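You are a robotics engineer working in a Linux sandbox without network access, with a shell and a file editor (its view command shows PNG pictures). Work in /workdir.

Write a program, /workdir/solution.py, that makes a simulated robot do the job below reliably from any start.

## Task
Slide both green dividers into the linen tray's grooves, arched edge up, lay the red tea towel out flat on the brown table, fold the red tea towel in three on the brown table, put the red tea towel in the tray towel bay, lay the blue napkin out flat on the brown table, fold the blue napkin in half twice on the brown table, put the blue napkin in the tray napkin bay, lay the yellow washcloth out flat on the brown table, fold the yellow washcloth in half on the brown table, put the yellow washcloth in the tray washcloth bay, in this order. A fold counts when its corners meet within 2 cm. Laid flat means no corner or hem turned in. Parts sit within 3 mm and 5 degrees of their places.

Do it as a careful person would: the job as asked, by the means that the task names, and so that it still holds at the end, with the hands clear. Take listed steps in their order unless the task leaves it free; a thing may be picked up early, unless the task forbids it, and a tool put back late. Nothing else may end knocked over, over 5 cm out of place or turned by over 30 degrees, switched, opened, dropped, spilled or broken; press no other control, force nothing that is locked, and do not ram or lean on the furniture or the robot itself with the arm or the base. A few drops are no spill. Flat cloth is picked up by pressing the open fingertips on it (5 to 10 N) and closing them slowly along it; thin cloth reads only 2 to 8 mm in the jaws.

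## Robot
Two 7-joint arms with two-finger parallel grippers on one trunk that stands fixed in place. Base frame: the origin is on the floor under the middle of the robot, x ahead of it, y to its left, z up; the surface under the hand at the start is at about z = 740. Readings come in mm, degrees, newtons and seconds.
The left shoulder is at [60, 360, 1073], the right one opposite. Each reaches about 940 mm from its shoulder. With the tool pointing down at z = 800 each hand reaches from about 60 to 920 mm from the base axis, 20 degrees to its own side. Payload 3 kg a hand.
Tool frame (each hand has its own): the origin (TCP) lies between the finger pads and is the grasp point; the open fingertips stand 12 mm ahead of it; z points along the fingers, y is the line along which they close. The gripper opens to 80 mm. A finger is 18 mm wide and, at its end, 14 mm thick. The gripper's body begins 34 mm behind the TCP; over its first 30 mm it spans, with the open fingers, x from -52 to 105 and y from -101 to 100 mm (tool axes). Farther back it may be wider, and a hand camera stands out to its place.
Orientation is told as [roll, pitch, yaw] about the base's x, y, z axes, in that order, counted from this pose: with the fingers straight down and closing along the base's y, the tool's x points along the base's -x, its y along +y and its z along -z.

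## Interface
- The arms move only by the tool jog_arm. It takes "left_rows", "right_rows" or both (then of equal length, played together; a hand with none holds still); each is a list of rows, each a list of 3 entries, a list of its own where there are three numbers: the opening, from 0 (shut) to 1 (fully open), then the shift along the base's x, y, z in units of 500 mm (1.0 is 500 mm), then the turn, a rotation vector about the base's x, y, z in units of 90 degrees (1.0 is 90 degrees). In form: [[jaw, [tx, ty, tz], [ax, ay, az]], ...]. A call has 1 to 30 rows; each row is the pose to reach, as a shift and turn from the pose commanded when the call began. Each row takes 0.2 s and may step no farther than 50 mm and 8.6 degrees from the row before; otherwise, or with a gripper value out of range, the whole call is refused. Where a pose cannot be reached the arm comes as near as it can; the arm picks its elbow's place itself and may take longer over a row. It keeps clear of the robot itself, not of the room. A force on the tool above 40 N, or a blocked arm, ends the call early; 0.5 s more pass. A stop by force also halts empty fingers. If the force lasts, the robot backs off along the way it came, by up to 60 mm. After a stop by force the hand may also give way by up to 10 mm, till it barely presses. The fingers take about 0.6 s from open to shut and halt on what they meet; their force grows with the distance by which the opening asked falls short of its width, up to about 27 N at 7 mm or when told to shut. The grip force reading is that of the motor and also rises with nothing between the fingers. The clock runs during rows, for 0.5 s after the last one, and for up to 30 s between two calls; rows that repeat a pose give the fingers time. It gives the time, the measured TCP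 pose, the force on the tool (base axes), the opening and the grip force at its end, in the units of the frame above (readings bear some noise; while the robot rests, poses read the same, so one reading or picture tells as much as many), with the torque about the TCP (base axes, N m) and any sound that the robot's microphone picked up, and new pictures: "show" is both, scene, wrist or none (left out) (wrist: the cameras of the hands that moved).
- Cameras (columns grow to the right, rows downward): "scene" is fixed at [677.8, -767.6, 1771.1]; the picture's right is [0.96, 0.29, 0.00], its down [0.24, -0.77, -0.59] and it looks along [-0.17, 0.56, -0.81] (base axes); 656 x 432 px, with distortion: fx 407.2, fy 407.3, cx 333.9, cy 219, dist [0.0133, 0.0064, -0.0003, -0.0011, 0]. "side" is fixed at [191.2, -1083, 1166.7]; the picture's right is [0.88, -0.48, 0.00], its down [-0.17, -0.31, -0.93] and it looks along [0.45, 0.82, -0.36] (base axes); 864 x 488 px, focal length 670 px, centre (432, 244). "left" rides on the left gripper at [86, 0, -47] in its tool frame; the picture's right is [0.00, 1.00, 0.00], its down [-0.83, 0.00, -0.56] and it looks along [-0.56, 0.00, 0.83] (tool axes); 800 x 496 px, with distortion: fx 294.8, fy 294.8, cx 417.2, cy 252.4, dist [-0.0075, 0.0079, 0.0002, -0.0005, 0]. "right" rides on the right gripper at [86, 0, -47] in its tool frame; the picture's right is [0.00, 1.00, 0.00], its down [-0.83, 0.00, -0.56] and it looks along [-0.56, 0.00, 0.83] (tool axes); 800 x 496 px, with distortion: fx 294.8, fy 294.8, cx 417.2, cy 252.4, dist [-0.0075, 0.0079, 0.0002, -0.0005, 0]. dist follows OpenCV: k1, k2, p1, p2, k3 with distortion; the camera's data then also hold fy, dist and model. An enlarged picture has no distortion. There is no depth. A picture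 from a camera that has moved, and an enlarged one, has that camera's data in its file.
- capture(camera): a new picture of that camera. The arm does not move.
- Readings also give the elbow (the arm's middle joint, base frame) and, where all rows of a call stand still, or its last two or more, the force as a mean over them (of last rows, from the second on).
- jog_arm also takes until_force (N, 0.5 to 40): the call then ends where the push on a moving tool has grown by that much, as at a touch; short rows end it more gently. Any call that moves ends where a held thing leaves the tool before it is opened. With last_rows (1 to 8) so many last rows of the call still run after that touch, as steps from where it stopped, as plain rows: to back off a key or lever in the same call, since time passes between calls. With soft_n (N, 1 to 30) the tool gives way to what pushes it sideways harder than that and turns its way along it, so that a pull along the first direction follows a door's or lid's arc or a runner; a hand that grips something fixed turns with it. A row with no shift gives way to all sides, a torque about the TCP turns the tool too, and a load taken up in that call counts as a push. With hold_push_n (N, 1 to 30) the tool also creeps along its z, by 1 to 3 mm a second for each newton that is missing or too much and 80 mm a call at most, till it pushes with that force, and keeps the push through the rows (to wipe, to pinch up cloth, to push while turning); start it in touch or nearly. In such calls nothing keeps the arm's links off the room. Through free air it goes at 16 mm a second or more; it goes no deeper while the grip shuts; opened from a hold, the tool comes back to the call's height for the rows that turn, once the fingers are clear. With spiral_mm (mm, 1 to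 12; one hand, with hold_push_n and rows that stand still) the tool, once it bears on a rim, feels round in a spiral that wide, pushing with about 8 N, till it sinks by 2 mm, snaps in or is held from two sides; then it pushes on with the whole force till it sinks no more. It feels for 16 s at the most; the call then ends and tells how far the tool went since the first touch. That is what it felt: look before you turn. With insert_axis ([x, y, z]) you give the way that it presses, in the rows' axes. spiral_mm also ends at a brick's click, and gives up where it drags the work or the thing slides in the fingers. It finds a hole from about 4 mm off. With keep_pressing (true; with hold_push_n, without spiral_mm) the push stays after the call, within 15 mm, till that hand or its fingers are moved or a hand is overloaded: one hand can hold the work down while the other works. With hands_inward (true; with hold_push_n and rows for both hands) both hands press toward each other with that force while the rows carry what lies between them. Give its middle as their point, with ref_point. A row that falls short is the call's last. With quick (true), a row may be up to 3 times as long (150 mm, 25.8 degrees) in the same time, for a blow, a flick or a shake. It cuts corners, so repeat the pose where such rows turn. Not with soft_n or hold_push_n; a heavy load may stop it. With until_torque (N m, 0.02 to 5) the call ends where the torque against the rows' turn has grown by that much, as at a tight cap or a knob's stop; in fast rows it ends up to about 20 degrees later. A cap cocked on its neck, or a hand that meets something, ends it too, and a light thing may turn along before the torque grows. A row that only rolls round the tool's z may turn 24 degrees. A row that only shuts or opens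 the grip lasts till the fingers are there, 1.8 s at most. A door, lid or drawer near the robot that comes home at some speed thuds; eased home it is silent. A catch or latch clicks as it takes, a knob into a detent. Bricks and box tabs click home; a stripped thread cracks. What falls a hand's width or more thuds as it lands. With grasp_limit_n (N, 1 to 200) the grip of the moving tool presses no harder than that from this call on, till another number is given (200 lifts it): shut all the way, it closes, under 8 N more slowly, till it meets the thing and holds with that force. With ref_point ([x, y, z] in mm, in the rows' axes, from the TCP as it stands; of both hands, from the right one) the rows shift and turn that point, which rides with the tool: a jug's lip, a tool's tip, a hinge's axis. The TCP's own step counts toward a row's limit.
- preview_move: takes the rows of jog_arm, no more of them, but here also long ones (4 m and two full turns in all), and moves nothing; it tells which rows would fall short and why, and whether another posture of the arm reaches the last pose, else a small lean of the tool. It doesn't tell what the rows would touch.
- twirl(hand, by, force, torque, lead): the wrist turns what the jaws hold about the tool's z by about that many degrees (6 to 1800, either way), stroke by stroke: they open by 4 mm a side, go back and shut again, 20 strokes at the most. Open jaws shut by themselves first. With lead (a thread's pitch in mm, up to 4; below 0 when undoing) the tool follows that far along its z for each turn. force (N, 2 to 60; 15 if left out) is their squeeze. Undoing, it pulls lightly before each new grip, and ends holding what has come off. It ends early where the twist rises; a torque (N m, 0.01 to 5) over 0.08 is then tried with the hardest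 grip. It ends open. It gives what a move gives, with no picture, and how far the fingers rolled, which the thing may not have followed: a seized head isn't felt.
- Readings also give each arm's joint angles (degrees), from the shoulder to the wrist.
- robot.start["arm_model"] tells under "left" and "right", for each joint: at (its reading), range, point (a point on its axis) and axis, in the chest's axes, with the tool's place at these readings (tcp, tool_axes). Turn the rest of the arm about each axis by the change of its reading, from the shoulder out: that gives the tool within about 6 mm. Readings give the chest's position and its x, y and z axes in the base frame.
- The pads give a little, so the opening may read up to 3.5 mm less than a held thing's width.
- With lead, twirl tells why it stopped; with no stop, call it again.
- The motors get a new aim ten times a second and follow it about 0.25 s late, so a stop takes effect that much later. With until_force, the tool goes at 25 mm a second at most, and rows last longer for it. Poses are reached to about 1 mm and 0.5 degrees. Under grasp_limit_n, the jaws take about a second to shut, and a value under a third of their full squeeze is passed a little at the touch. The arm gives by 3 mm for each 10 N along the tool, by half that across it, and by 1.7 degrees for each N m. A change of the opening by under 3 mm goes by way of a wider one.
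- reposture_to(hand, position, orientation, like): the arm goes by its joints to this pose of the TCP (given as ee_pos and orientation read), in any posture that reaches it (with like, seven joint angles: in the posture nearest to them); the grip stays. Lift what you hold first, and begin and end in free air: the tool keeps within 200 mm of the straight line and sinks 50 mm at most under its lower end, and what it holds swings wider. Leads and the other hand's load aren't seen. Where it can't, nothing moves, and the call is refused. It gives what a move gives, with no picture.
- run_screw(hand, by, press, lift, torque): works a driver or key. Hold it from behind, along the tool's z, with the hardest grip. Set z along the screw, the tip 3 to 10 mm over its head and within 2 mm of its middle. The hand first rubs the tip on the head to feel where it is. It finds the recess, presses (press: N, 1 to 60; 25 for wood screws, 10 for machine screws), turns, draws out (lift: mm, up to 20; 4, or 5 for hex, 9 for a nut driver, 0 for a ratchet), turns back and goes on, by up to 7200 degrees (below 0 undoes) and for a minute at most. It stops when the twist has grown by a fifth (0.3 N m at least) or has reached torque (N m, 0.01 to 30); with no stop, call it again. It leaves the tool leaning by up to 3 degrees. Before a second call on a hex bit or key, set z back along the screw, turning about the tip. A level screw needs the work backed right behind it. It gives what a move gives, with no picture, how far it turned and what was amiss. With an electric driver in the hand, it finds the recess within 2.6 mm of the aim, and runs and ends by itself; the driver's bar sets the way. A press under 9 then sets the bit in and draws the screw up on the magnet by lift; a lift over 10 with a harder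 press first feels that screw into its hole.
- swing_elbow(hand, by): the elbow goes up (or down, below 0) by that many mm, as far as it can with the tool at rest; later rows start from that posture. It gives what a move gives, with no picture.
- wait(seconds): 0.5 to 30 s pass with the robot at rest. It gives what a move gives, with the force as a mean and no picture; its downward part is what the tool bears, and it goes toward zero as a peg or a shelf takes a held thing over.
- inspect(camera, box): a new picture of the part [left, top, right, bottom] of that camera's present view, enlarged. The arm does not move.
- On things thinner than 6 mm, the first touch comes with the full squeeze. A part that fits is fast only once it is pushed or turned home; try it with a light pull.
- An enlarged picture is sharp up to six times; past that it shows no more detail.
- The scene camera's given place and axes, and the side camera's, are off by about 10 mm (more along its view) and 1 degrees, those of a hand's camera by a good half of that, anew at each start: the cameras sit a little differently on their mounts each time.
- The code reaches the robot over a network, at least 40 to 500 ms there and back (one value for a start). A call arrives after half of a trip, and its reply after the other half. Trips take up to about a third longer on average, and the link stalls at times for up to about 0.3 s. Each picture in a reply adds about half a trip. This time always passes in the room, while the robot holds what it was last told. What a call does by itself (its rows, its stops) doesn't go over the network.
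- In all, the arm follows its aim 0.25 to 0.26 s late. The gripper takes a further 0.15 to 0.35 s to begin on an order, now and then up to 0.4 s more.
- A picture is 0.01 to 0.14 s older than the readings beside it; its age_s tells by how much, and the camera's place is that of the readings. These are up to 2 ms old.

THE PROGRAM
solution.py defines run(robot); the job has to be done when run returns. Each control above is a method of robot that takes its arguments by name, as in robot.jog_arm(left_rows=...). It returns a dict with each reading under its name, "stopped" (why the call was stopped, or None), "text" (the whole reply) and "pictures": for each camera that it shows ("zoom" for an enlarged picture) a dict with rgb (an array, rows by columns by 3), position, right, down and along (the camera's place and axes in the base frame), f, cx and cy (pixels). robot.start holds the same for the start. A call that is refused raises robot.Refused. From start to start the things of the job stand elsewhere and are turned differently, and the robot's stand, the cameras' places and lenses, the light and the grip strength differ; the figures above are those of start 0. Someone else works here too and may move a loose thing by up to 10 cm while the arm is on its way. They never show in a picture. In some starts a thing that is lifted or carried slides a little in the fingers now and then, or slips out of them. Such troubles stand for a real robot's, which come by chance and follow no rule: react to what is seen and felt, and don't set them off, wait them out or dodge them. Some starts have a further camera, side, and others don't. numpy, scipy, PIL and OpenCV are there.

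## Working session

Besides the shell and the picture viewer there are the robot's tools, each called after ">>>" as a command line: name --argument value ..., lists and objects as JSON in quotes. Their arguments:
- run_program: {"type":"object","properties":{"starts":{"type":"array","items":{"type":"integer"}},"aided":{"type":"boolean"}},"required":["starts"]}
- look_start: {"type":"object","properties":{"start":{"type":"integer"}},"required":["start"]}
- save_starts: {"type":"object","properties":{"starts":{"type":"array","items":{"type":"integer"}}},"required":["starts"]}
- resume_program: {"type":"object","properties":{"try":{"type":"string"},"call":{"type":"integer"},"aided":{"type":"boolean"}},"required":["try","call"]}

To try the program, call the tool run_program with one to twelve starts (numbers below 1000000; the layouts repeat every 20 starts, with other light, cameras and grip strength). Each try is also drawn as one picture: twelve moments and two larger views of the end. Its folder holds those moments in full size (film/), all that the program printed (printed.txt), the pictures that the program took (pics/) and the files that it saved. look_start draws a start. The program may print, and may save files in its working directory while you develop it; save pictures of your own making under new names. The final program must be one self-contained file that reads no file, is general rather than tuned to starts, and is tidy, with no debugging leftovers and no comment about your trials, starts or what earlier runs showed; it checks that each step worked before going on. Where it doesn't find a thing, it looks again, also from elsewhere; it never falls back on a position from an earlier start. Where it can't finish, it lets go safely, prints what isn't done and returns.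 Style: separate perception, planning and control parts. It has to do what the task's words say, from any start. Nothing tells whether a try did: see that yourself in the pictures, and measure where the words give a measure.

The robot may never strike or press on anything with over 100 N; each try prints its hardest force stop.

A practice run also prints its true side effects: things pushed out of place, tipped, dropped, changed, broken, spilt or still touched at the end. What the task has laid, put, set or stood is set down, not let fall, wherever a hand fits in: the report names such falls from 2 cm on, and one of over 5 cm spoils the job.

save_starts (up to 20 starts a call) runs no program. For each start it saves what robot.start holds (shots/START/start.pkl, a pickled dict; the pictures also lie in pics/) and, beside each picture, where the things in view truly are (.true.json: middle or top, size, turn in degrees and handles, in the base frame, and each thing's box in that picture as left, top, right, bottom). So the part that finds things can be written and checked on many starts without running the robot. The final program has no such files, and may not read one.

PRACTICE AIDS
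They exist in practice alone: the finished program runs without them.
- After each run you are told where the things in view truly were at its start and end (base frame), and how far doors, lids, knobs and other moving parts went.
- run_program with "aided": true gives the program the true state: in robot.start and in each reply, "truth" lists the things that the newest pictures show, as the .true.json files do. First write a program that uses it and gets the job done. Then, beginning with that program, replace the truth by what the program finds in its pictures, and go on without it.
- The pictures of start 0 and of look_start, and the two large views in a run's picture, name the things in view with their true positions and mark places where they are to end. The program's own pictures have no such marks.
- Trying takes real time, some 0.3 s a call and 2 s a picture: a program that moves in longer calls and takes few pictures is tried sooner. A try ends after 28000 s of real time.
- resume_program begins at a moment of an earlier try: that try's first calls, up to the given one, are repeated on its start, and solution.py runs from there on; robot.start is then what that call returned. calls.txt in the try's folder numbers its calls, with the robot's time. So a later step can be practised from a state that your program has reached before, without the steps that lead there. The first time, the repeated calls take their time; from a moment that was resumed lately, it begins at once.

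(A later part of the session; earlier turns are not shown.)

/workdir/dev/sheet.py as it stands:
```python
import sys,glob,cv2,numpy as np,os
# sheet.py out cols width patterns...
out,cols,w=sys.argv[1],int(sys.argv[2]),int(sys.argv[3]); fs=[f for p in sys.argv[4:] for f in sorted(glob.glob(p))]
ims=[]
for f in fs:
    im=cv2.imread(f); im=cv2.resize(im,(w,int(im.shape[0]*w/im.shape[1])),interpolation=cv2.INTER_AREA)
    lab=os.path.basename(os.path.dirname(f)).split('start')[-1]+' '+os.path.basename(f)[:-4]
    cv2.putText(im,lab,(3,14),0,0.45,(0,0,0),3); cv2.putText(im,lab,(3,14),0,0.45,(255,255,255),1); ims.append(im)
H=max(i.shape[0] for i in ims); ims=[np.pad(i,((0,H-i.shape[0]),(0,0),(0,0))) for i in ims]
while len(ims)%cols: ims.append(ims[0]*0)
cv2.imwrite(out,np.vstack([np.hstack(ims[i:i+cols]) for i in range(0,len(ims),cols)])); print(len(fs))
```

```bash
cd /workdir; python3 dev/sheet.py v/a.png 3 520 runs/032_start0/f1[0-5]*-[abc]*_r.jpg; python3 dev/sheet.py v/b.png 2 720 runs/032_start9/b115r.jpg runs/032_start9/c*_r.jpg runs/032_start16/b*r.jpg runs/032_start16/c*_r.jpg;  python3 dev/sheet.py v/c.png 6 300 runs/032_start15/o*y.jpg runs/032_start19/o*y.jpg; cat runs/032_start15/log.txt | cut -c1-220 | sed -n 1,200p | grep -n -i "pinch\|NOTE\|move" | head -40
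```

```text
15
4
18
15:[12] pinch<shift t=31.7  l:[439.2,332.6,763.8][-0.1,7.8,-90.0] F[ 0.7 -0.7  1.1] w39.9 g0.1 J[10,19,-8,154,-34,9,-54] E[238,342,1348]
16:[13] press<pinch t=39.9 hold inse  l:[458.8,332.3,756.8][0.1,7.9,-90.0] F[ 0.  -0.2  7.4] w2.0 g24.1 J[9,22,-7,151,-33,10,-55] E[252,342,1332]
17:   PINCH shift True [2.0]
27:[22] pinch<shift t=59.9  l:[676.3,347.7,763.6][-0.2,0.4,-90.0] F[0.2 1.3 0.6] w39.8 g0.0 J[1,40,0,110,-1,30,-88] E[325,356,1264]
28:[23] press<pinch t=65.9 hold inse  l:[693.7,347.9,755.0][0.4,0.1,-90.0] F[-2.   0.7  8.1] w2.4 g23.8 J[0,43,1,106,-1,31,-88] E[335,357,1245]
29:   PINCH shift True [2.4]
39:[32] pinch<trail t=89.1  l:[685.0,221.4,766.5][-0.2,-0.1,25.7] F[-0.7  0.5  3.6] w39.5 g0.0 J[13,42,-1,105,1,33,38] E[328,299,1252]
40:[33] press<pinch t=100.1 hold inse  l:[693.0,204.6,758.9][-0.1,-0.1,25.8] F[-1.2 -0.1  6.7] w0.1 g0.0 J[14,45,-1,101,1,34,39] E[330,290,1238]
41:[34] let_go<pinch t=103.0  l:[693.4,204.6,760.7][-0.2,-0.1,25.8] F[-0.7  0.9  1.4] w40.0 g0.1 J[14,45,-1,102,1,34,39] E[335,290,1238]
42:[35] let_go<pinch t=104.4  l:[694.2,205.2,779.9][0.3,0.0,25.8] F[-0.1  0.5  0. ] w40.4 g0.0 J[15,42,-1,102,1,36,39] E[326,292,1252]
43:[36] let_go<pinch t=105.8  l:[693.8,204.2,881.9][-0.1,0.0,25.8] F[-0.1  0.2 -0.7] w40.4 g0.1 J[15,31,-1,104,1,45,39] E[284,305,1302]
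44:   PINCH trail False [0.1]
50:[41] pinch<trail t=116.5  l:[650.1,134.2,766.9][-0.1,0.0,-121.4] F[-0.3  0.5  1.4] w39.9 g0.0 J[19,41,2,107,-2,32,-99] E[318,266,1257]
51:[42] press<pinch t=121.5 hold inse  l:[665.2,123.9,761.8][0.1,0.2,-121.2] F[-1.7  1.1  6.8] w0.1 g18.5 J[20,44,2,102,-2,34,-98] E[324,265,1241]
52:[43] let_go<pinch t=124.3  l:[664.9,123.9,764.5][0.2,0.2,-121.2] F[-0.6  0.6  1.2] w39.6 g0.0 J[20,44,2,102,-2,34,-98] E[321,263,1241]
53:[44] let_go<pinch t=125.7  l:[665.4,124.8,783.0][-0.2,0.4,-121.7] F[ 0.3 -0.4 -0.7] w40.1 g0.0 J[20,42,2,103,-3,36,-98] E[314,267,1253]
54:[45] let_go<pinch t=127.0  l:[664.2,123.3,885.5][-0.1,0.0,-121.2] F[-0.1 -0.4 -0.3] w40.1 g0.1 J[18,30,3,105,-2,45,-98] E[274,283,1307]
55:   PINCH trail False [0.1]
61:[50] pinch<trail t=139.1  l:[715.8,189.8,767.1][-0.4,0.1,9.3] F[-0.6 -0.3  3.2] w39.9 g0.0 J[15,47,0,95,1,38,23] E[340,285,1229]
62:[51] press<pinch t=145.2 hold inse  l:[720.8,172.0,764.3][0.0,0.0,9.2] F[ 1.3 -0.4  7. ] w3.9 g23.6 J[17,49,-1,92,1,39,25] E[341,277,1215]
63:   PINCH trail True [3.9]
74:[61] pinch<trail t=173.4  l:[483.1,57.2,765.1][0.1,-0.1,-125.4] F[-0.3  1.  -0.5] w40.2 g0.1 J[35,30,0,131,0,19,-90] E[245,227,1307]
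75:[62] press<pinch t=179.3 hold inse  l:[469.3,66.1,759.1][-0.1,0.1,-125.4] F[ 0.7 -1.3  8.4] w4.4 g14.8 J[36,29,0,134,-1,17,-89] E[244,229,1309]
76:   PINCH trail True [4.4]
88:[73] preview_move can_move<can_spread
89:[74] pinch<spread t=207.6  l:[354.0,154.4,765.2][-0.1,3.9,-34.5] F[-0.1 -0.2  0. ] w39.6 g0.1 J[32,16,2,158,-3,9,2] E[203,264,1355] r:[539.3,19.1,764.3][-0.1,-0.3,145.6] F[-0.2  0.1 -0.6] w40.0 g0.1 J[35,39,3,112,-3,29,-
90:[75] press<pinch t=214.2 hold inse  l:[364.1,168.8,756.0][0.0,3.7,-34.5] F[-0.5  0.2  7.4] w4.1 g24.4 J[30,19,1,158,-4,7,0] E[215,267,1346] r:[549.9,34.6,757.3][-0.1,0.1,145.8] F[ 0.4 -1.1  7.7] w0.1 g18.9 J[36,42,3,107,
91:[76] let_go<pinch t=217.5  l:[364.4,168.8,757.3][0.0,3.7,-34.5] F[0.  0.3 1.1] w39.9 g0.0 J[31,18,1,158,-4,8,0] E[212,270,1349] r:[549.9,34.9,758.3][0.0,0.1,145.7] F[-0.4  0.5  2.1] w40.0 g0.0 J[36,42,3,107,-4,31,-104] E
92:[77] let_go<pinch t=219.6  l:[362.9,170.3,779.2][0.1,4.1,-34.5] F[-0.1 -0.8 -0.8] w40.2 g0.1 J[30,13,1,159,-3,12,0] E[190,279,1362] r:[549.8,36.7,778.8][0.1,0.1,145.7] F[ 0.4 -0.4 -0.1] w40.1 g0.0 J[36,40,3,108,-4,33,-10
93:[78] let_go<pinch t=221.0  l:[366.7,170.6,881.2][0.1,4.0,-34.5] F[-0.2  1.1  0.1] w40.2 g0.0 J[29,-8,3,161,0,31,-3] E[92,337,1395] r:[549.8,34.3,880.9][0.1,0.1,145.7] F[ 0.9  0.3 -0.6] w40.1 g0.0 J[34,28,5,110,-4,43,-104
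94:   PINCH spread False [4.1, 0.1]
101:[84] pinch<trail t=235.2  l:[550.9,41.2,762.8][-0.1,-0.1,-162.2] F[1.2 0.2 0.8] w40.1 g0.0 J[32,36,1,117,-2,26,-128] E[274,227,1279]
102:[85] press<pinch t=242.4 hold inse  l:[546.4,56.8,757.8][0.2,0.2,-162.3] F[-0.7 -0.4  7.8] w5.0 g17.6 J[30,36,1,120,-2,24,-129] E[275,231,1280]
103:   PINCH trail True [5.0]
115:[96] preview_move can_move<can_spread
116:[97] pinch<spread t=273.0  l:[455.2,252.8,766.5][0.1,-4.0,179.5] F[-0.5 -0.3  0.3] w39.9 g0.0 J[13,20,2,150,1,14,-167] E[241,315,1343] r:[348.1,-15.4,765.0][0.0,-0.1,-0.9] F[-0.3 -0.7 -1.2] w40.1 g0.1 J[50,23,0,145,0,12,
117:[98] press<pinch t=281.2 hold inse  l:[455.9,234.7,755.7][0.0,-3.6,179.5] F[-1.9 -0.8  6.9] w2.9 g23.6 J[15,22,2,148,0,13,-164] E[248,308,1334] r:[349.7,3.4,757.5][0.4,0.0,-0.9] F[0.5 0.3 6.9] w3.3 g24.2 J[51,26,0,142,0,
118:   PINCH spread True [2.9, 3.3]
131:[110] pinch<trail t=315.2  l:[585.6,6.0,765.4][-0.2,0.0,-167.1] F[ 0.   0.4 -0.4] w39.9 g0.0 J[34,42,0,106,0,32,-133] E[287,207,1254]
132:[111] press<pinch t=321.2 hold inse  l:[582.9,23.3,755.9][0.1,0.0,-167.2] F[-1.5 -1.3  7. ] w3.4 g24.2 J[32,42,1,109,-1,30,-134] E[289,216,1254]
```

View /workdir/v/a.png

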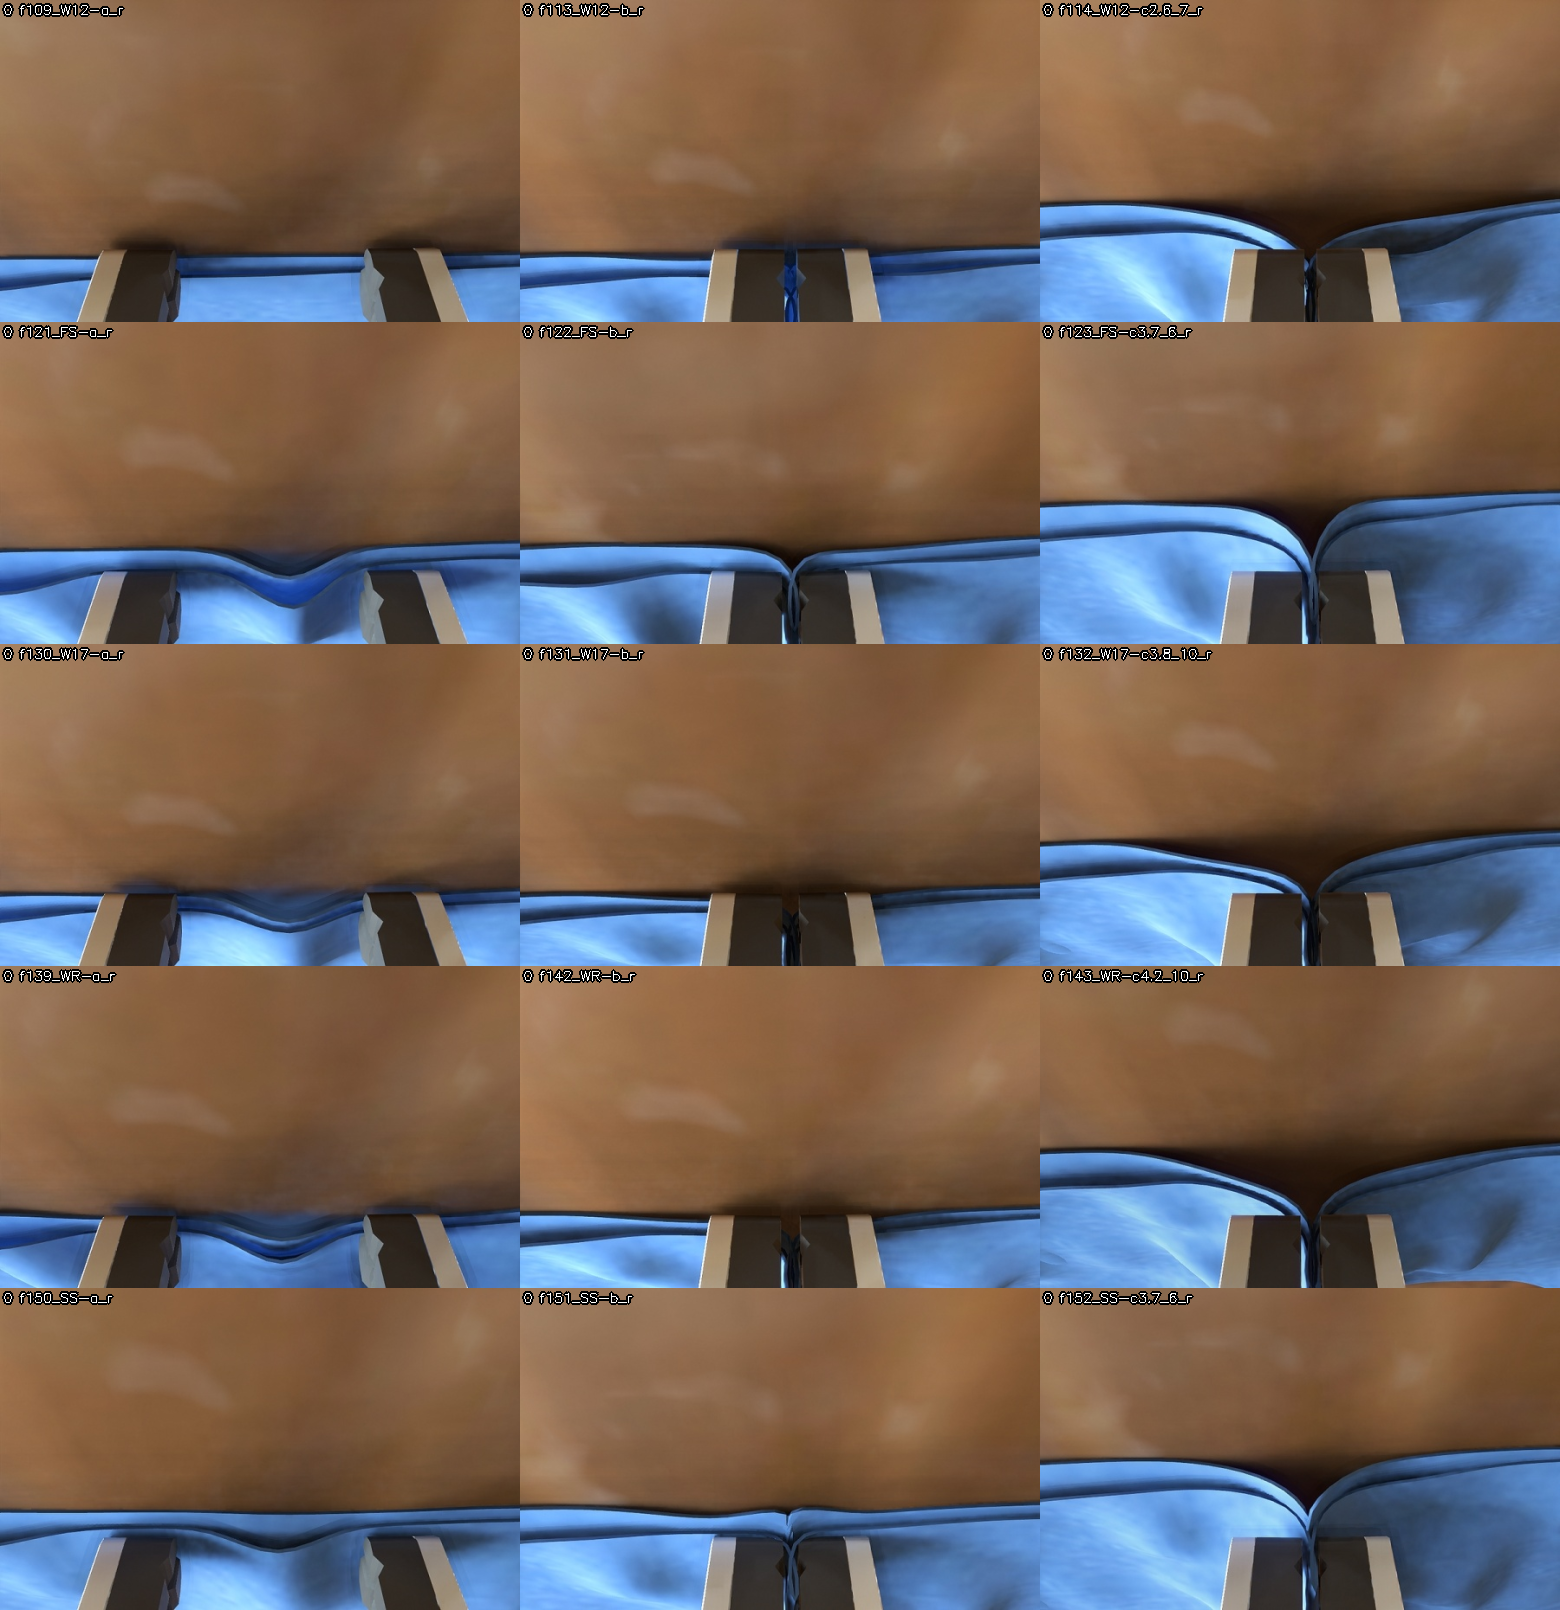

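View /workdir/v/b.png

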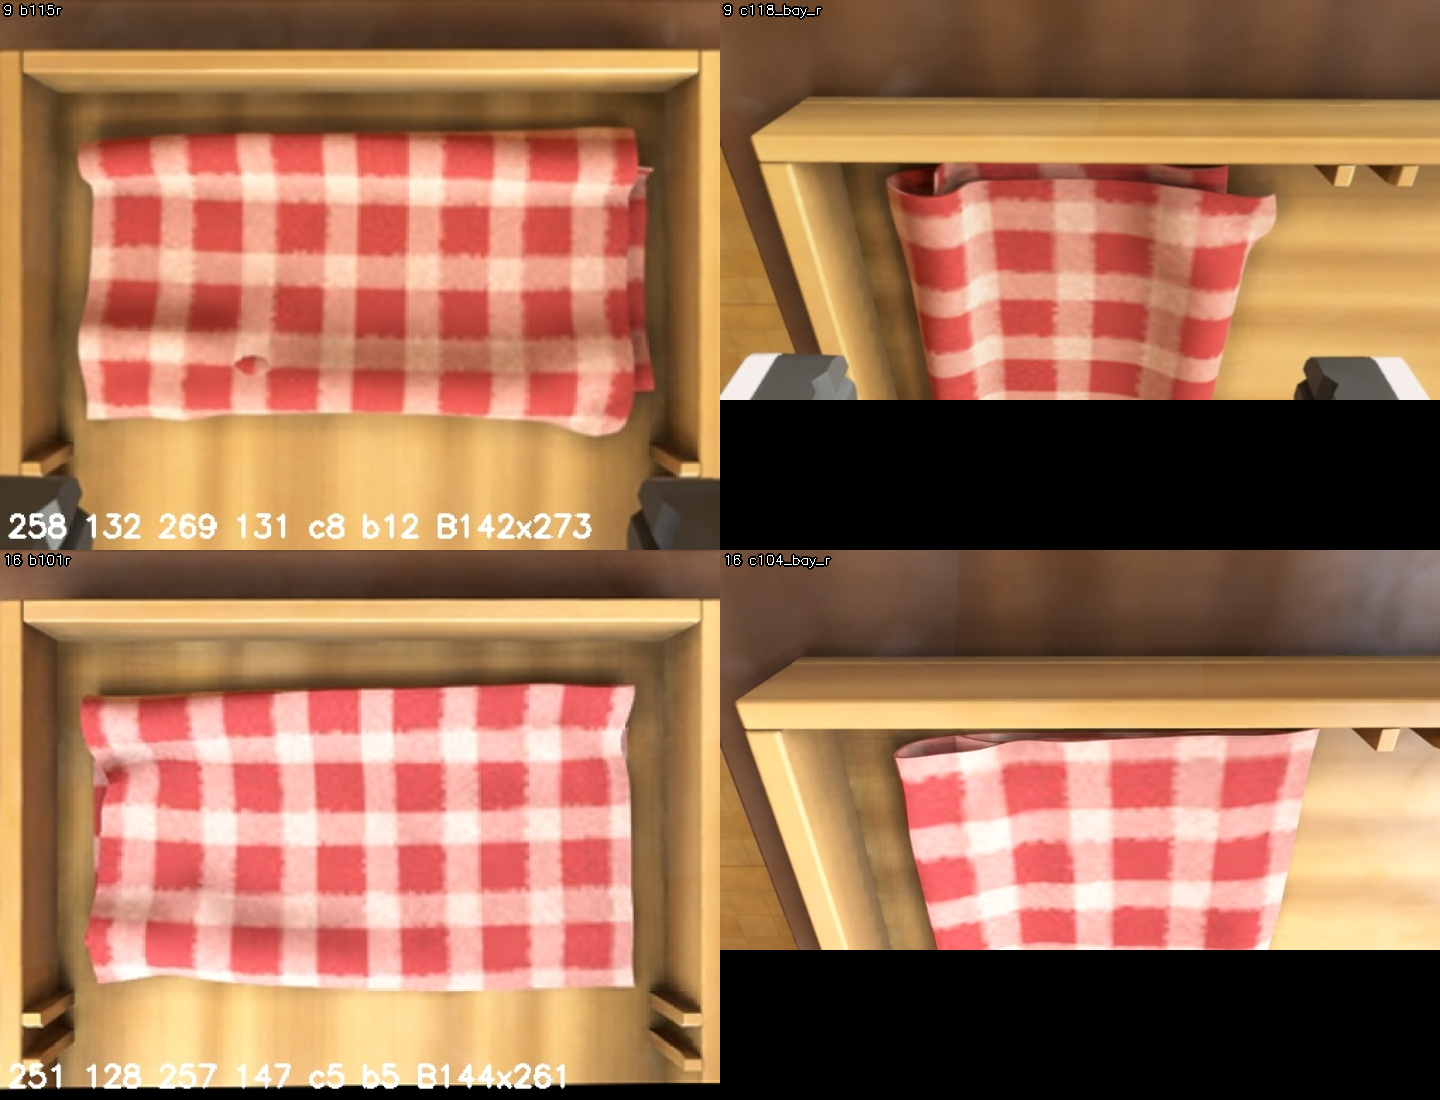

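View /workdir/v/c.png

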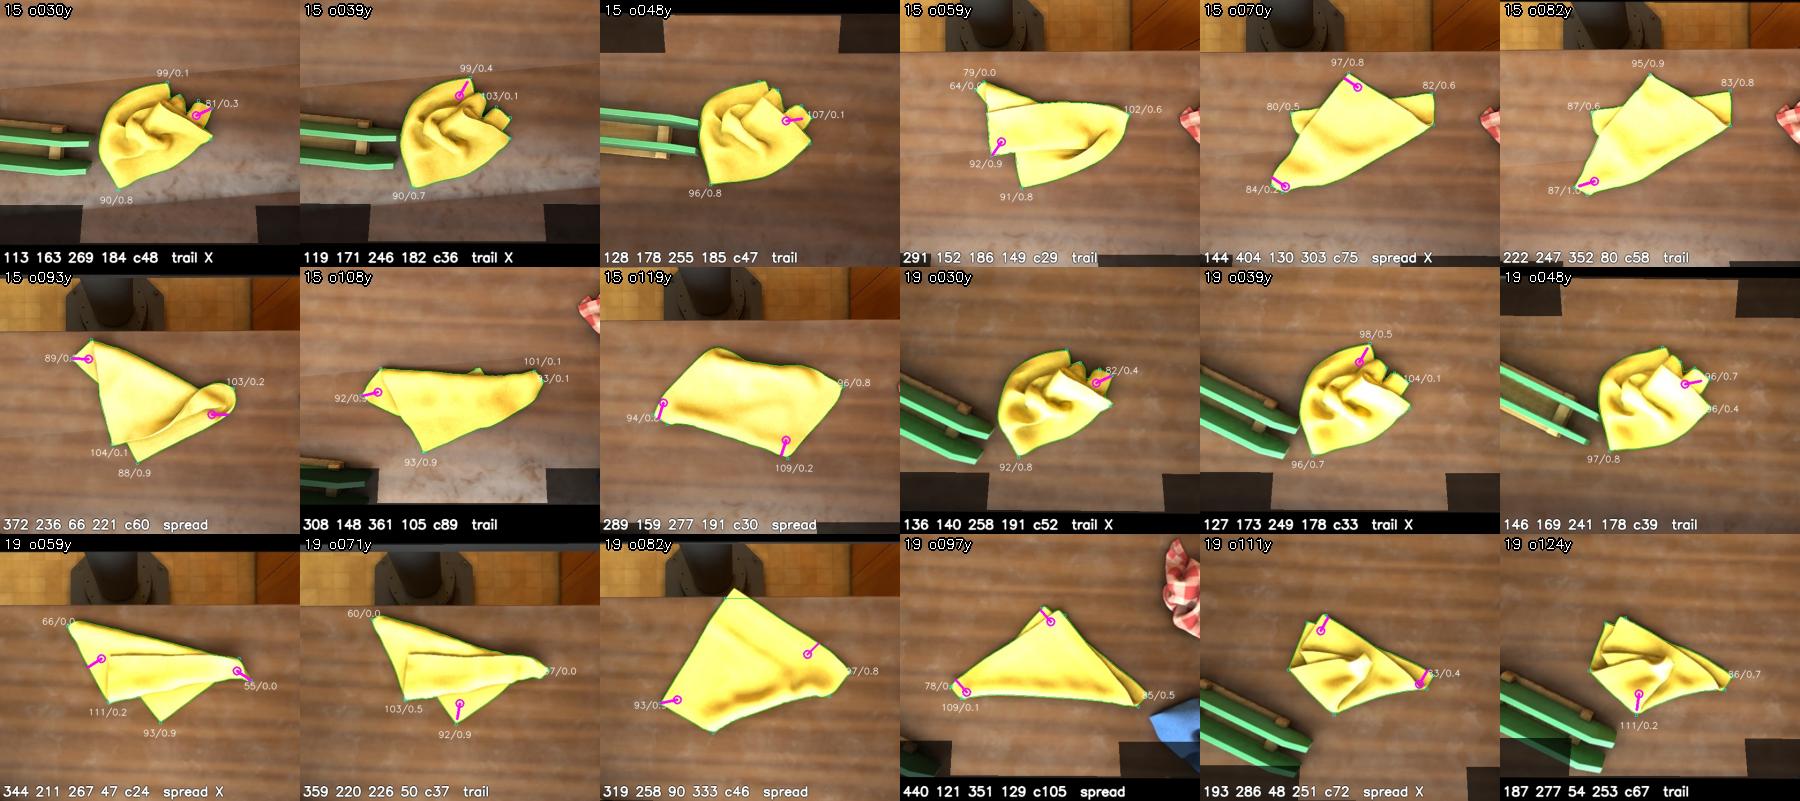

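```bash
cd /workdir; python3 dev/sheet.py v/a.png 4 450 runs/032_start10/f*-[ac]*_r.jpg runs/032_start5/f*-[ac]*_r.jpg; python3 dev/sheet.py v/b.png 4 450 runs/032_start11/f*-[ac]*_r.jpg runs/032_start17/f*-[ac]*_r.jpg runs/032_start7/f*-[ac]*_r.jpg
```

```text
30
38
```

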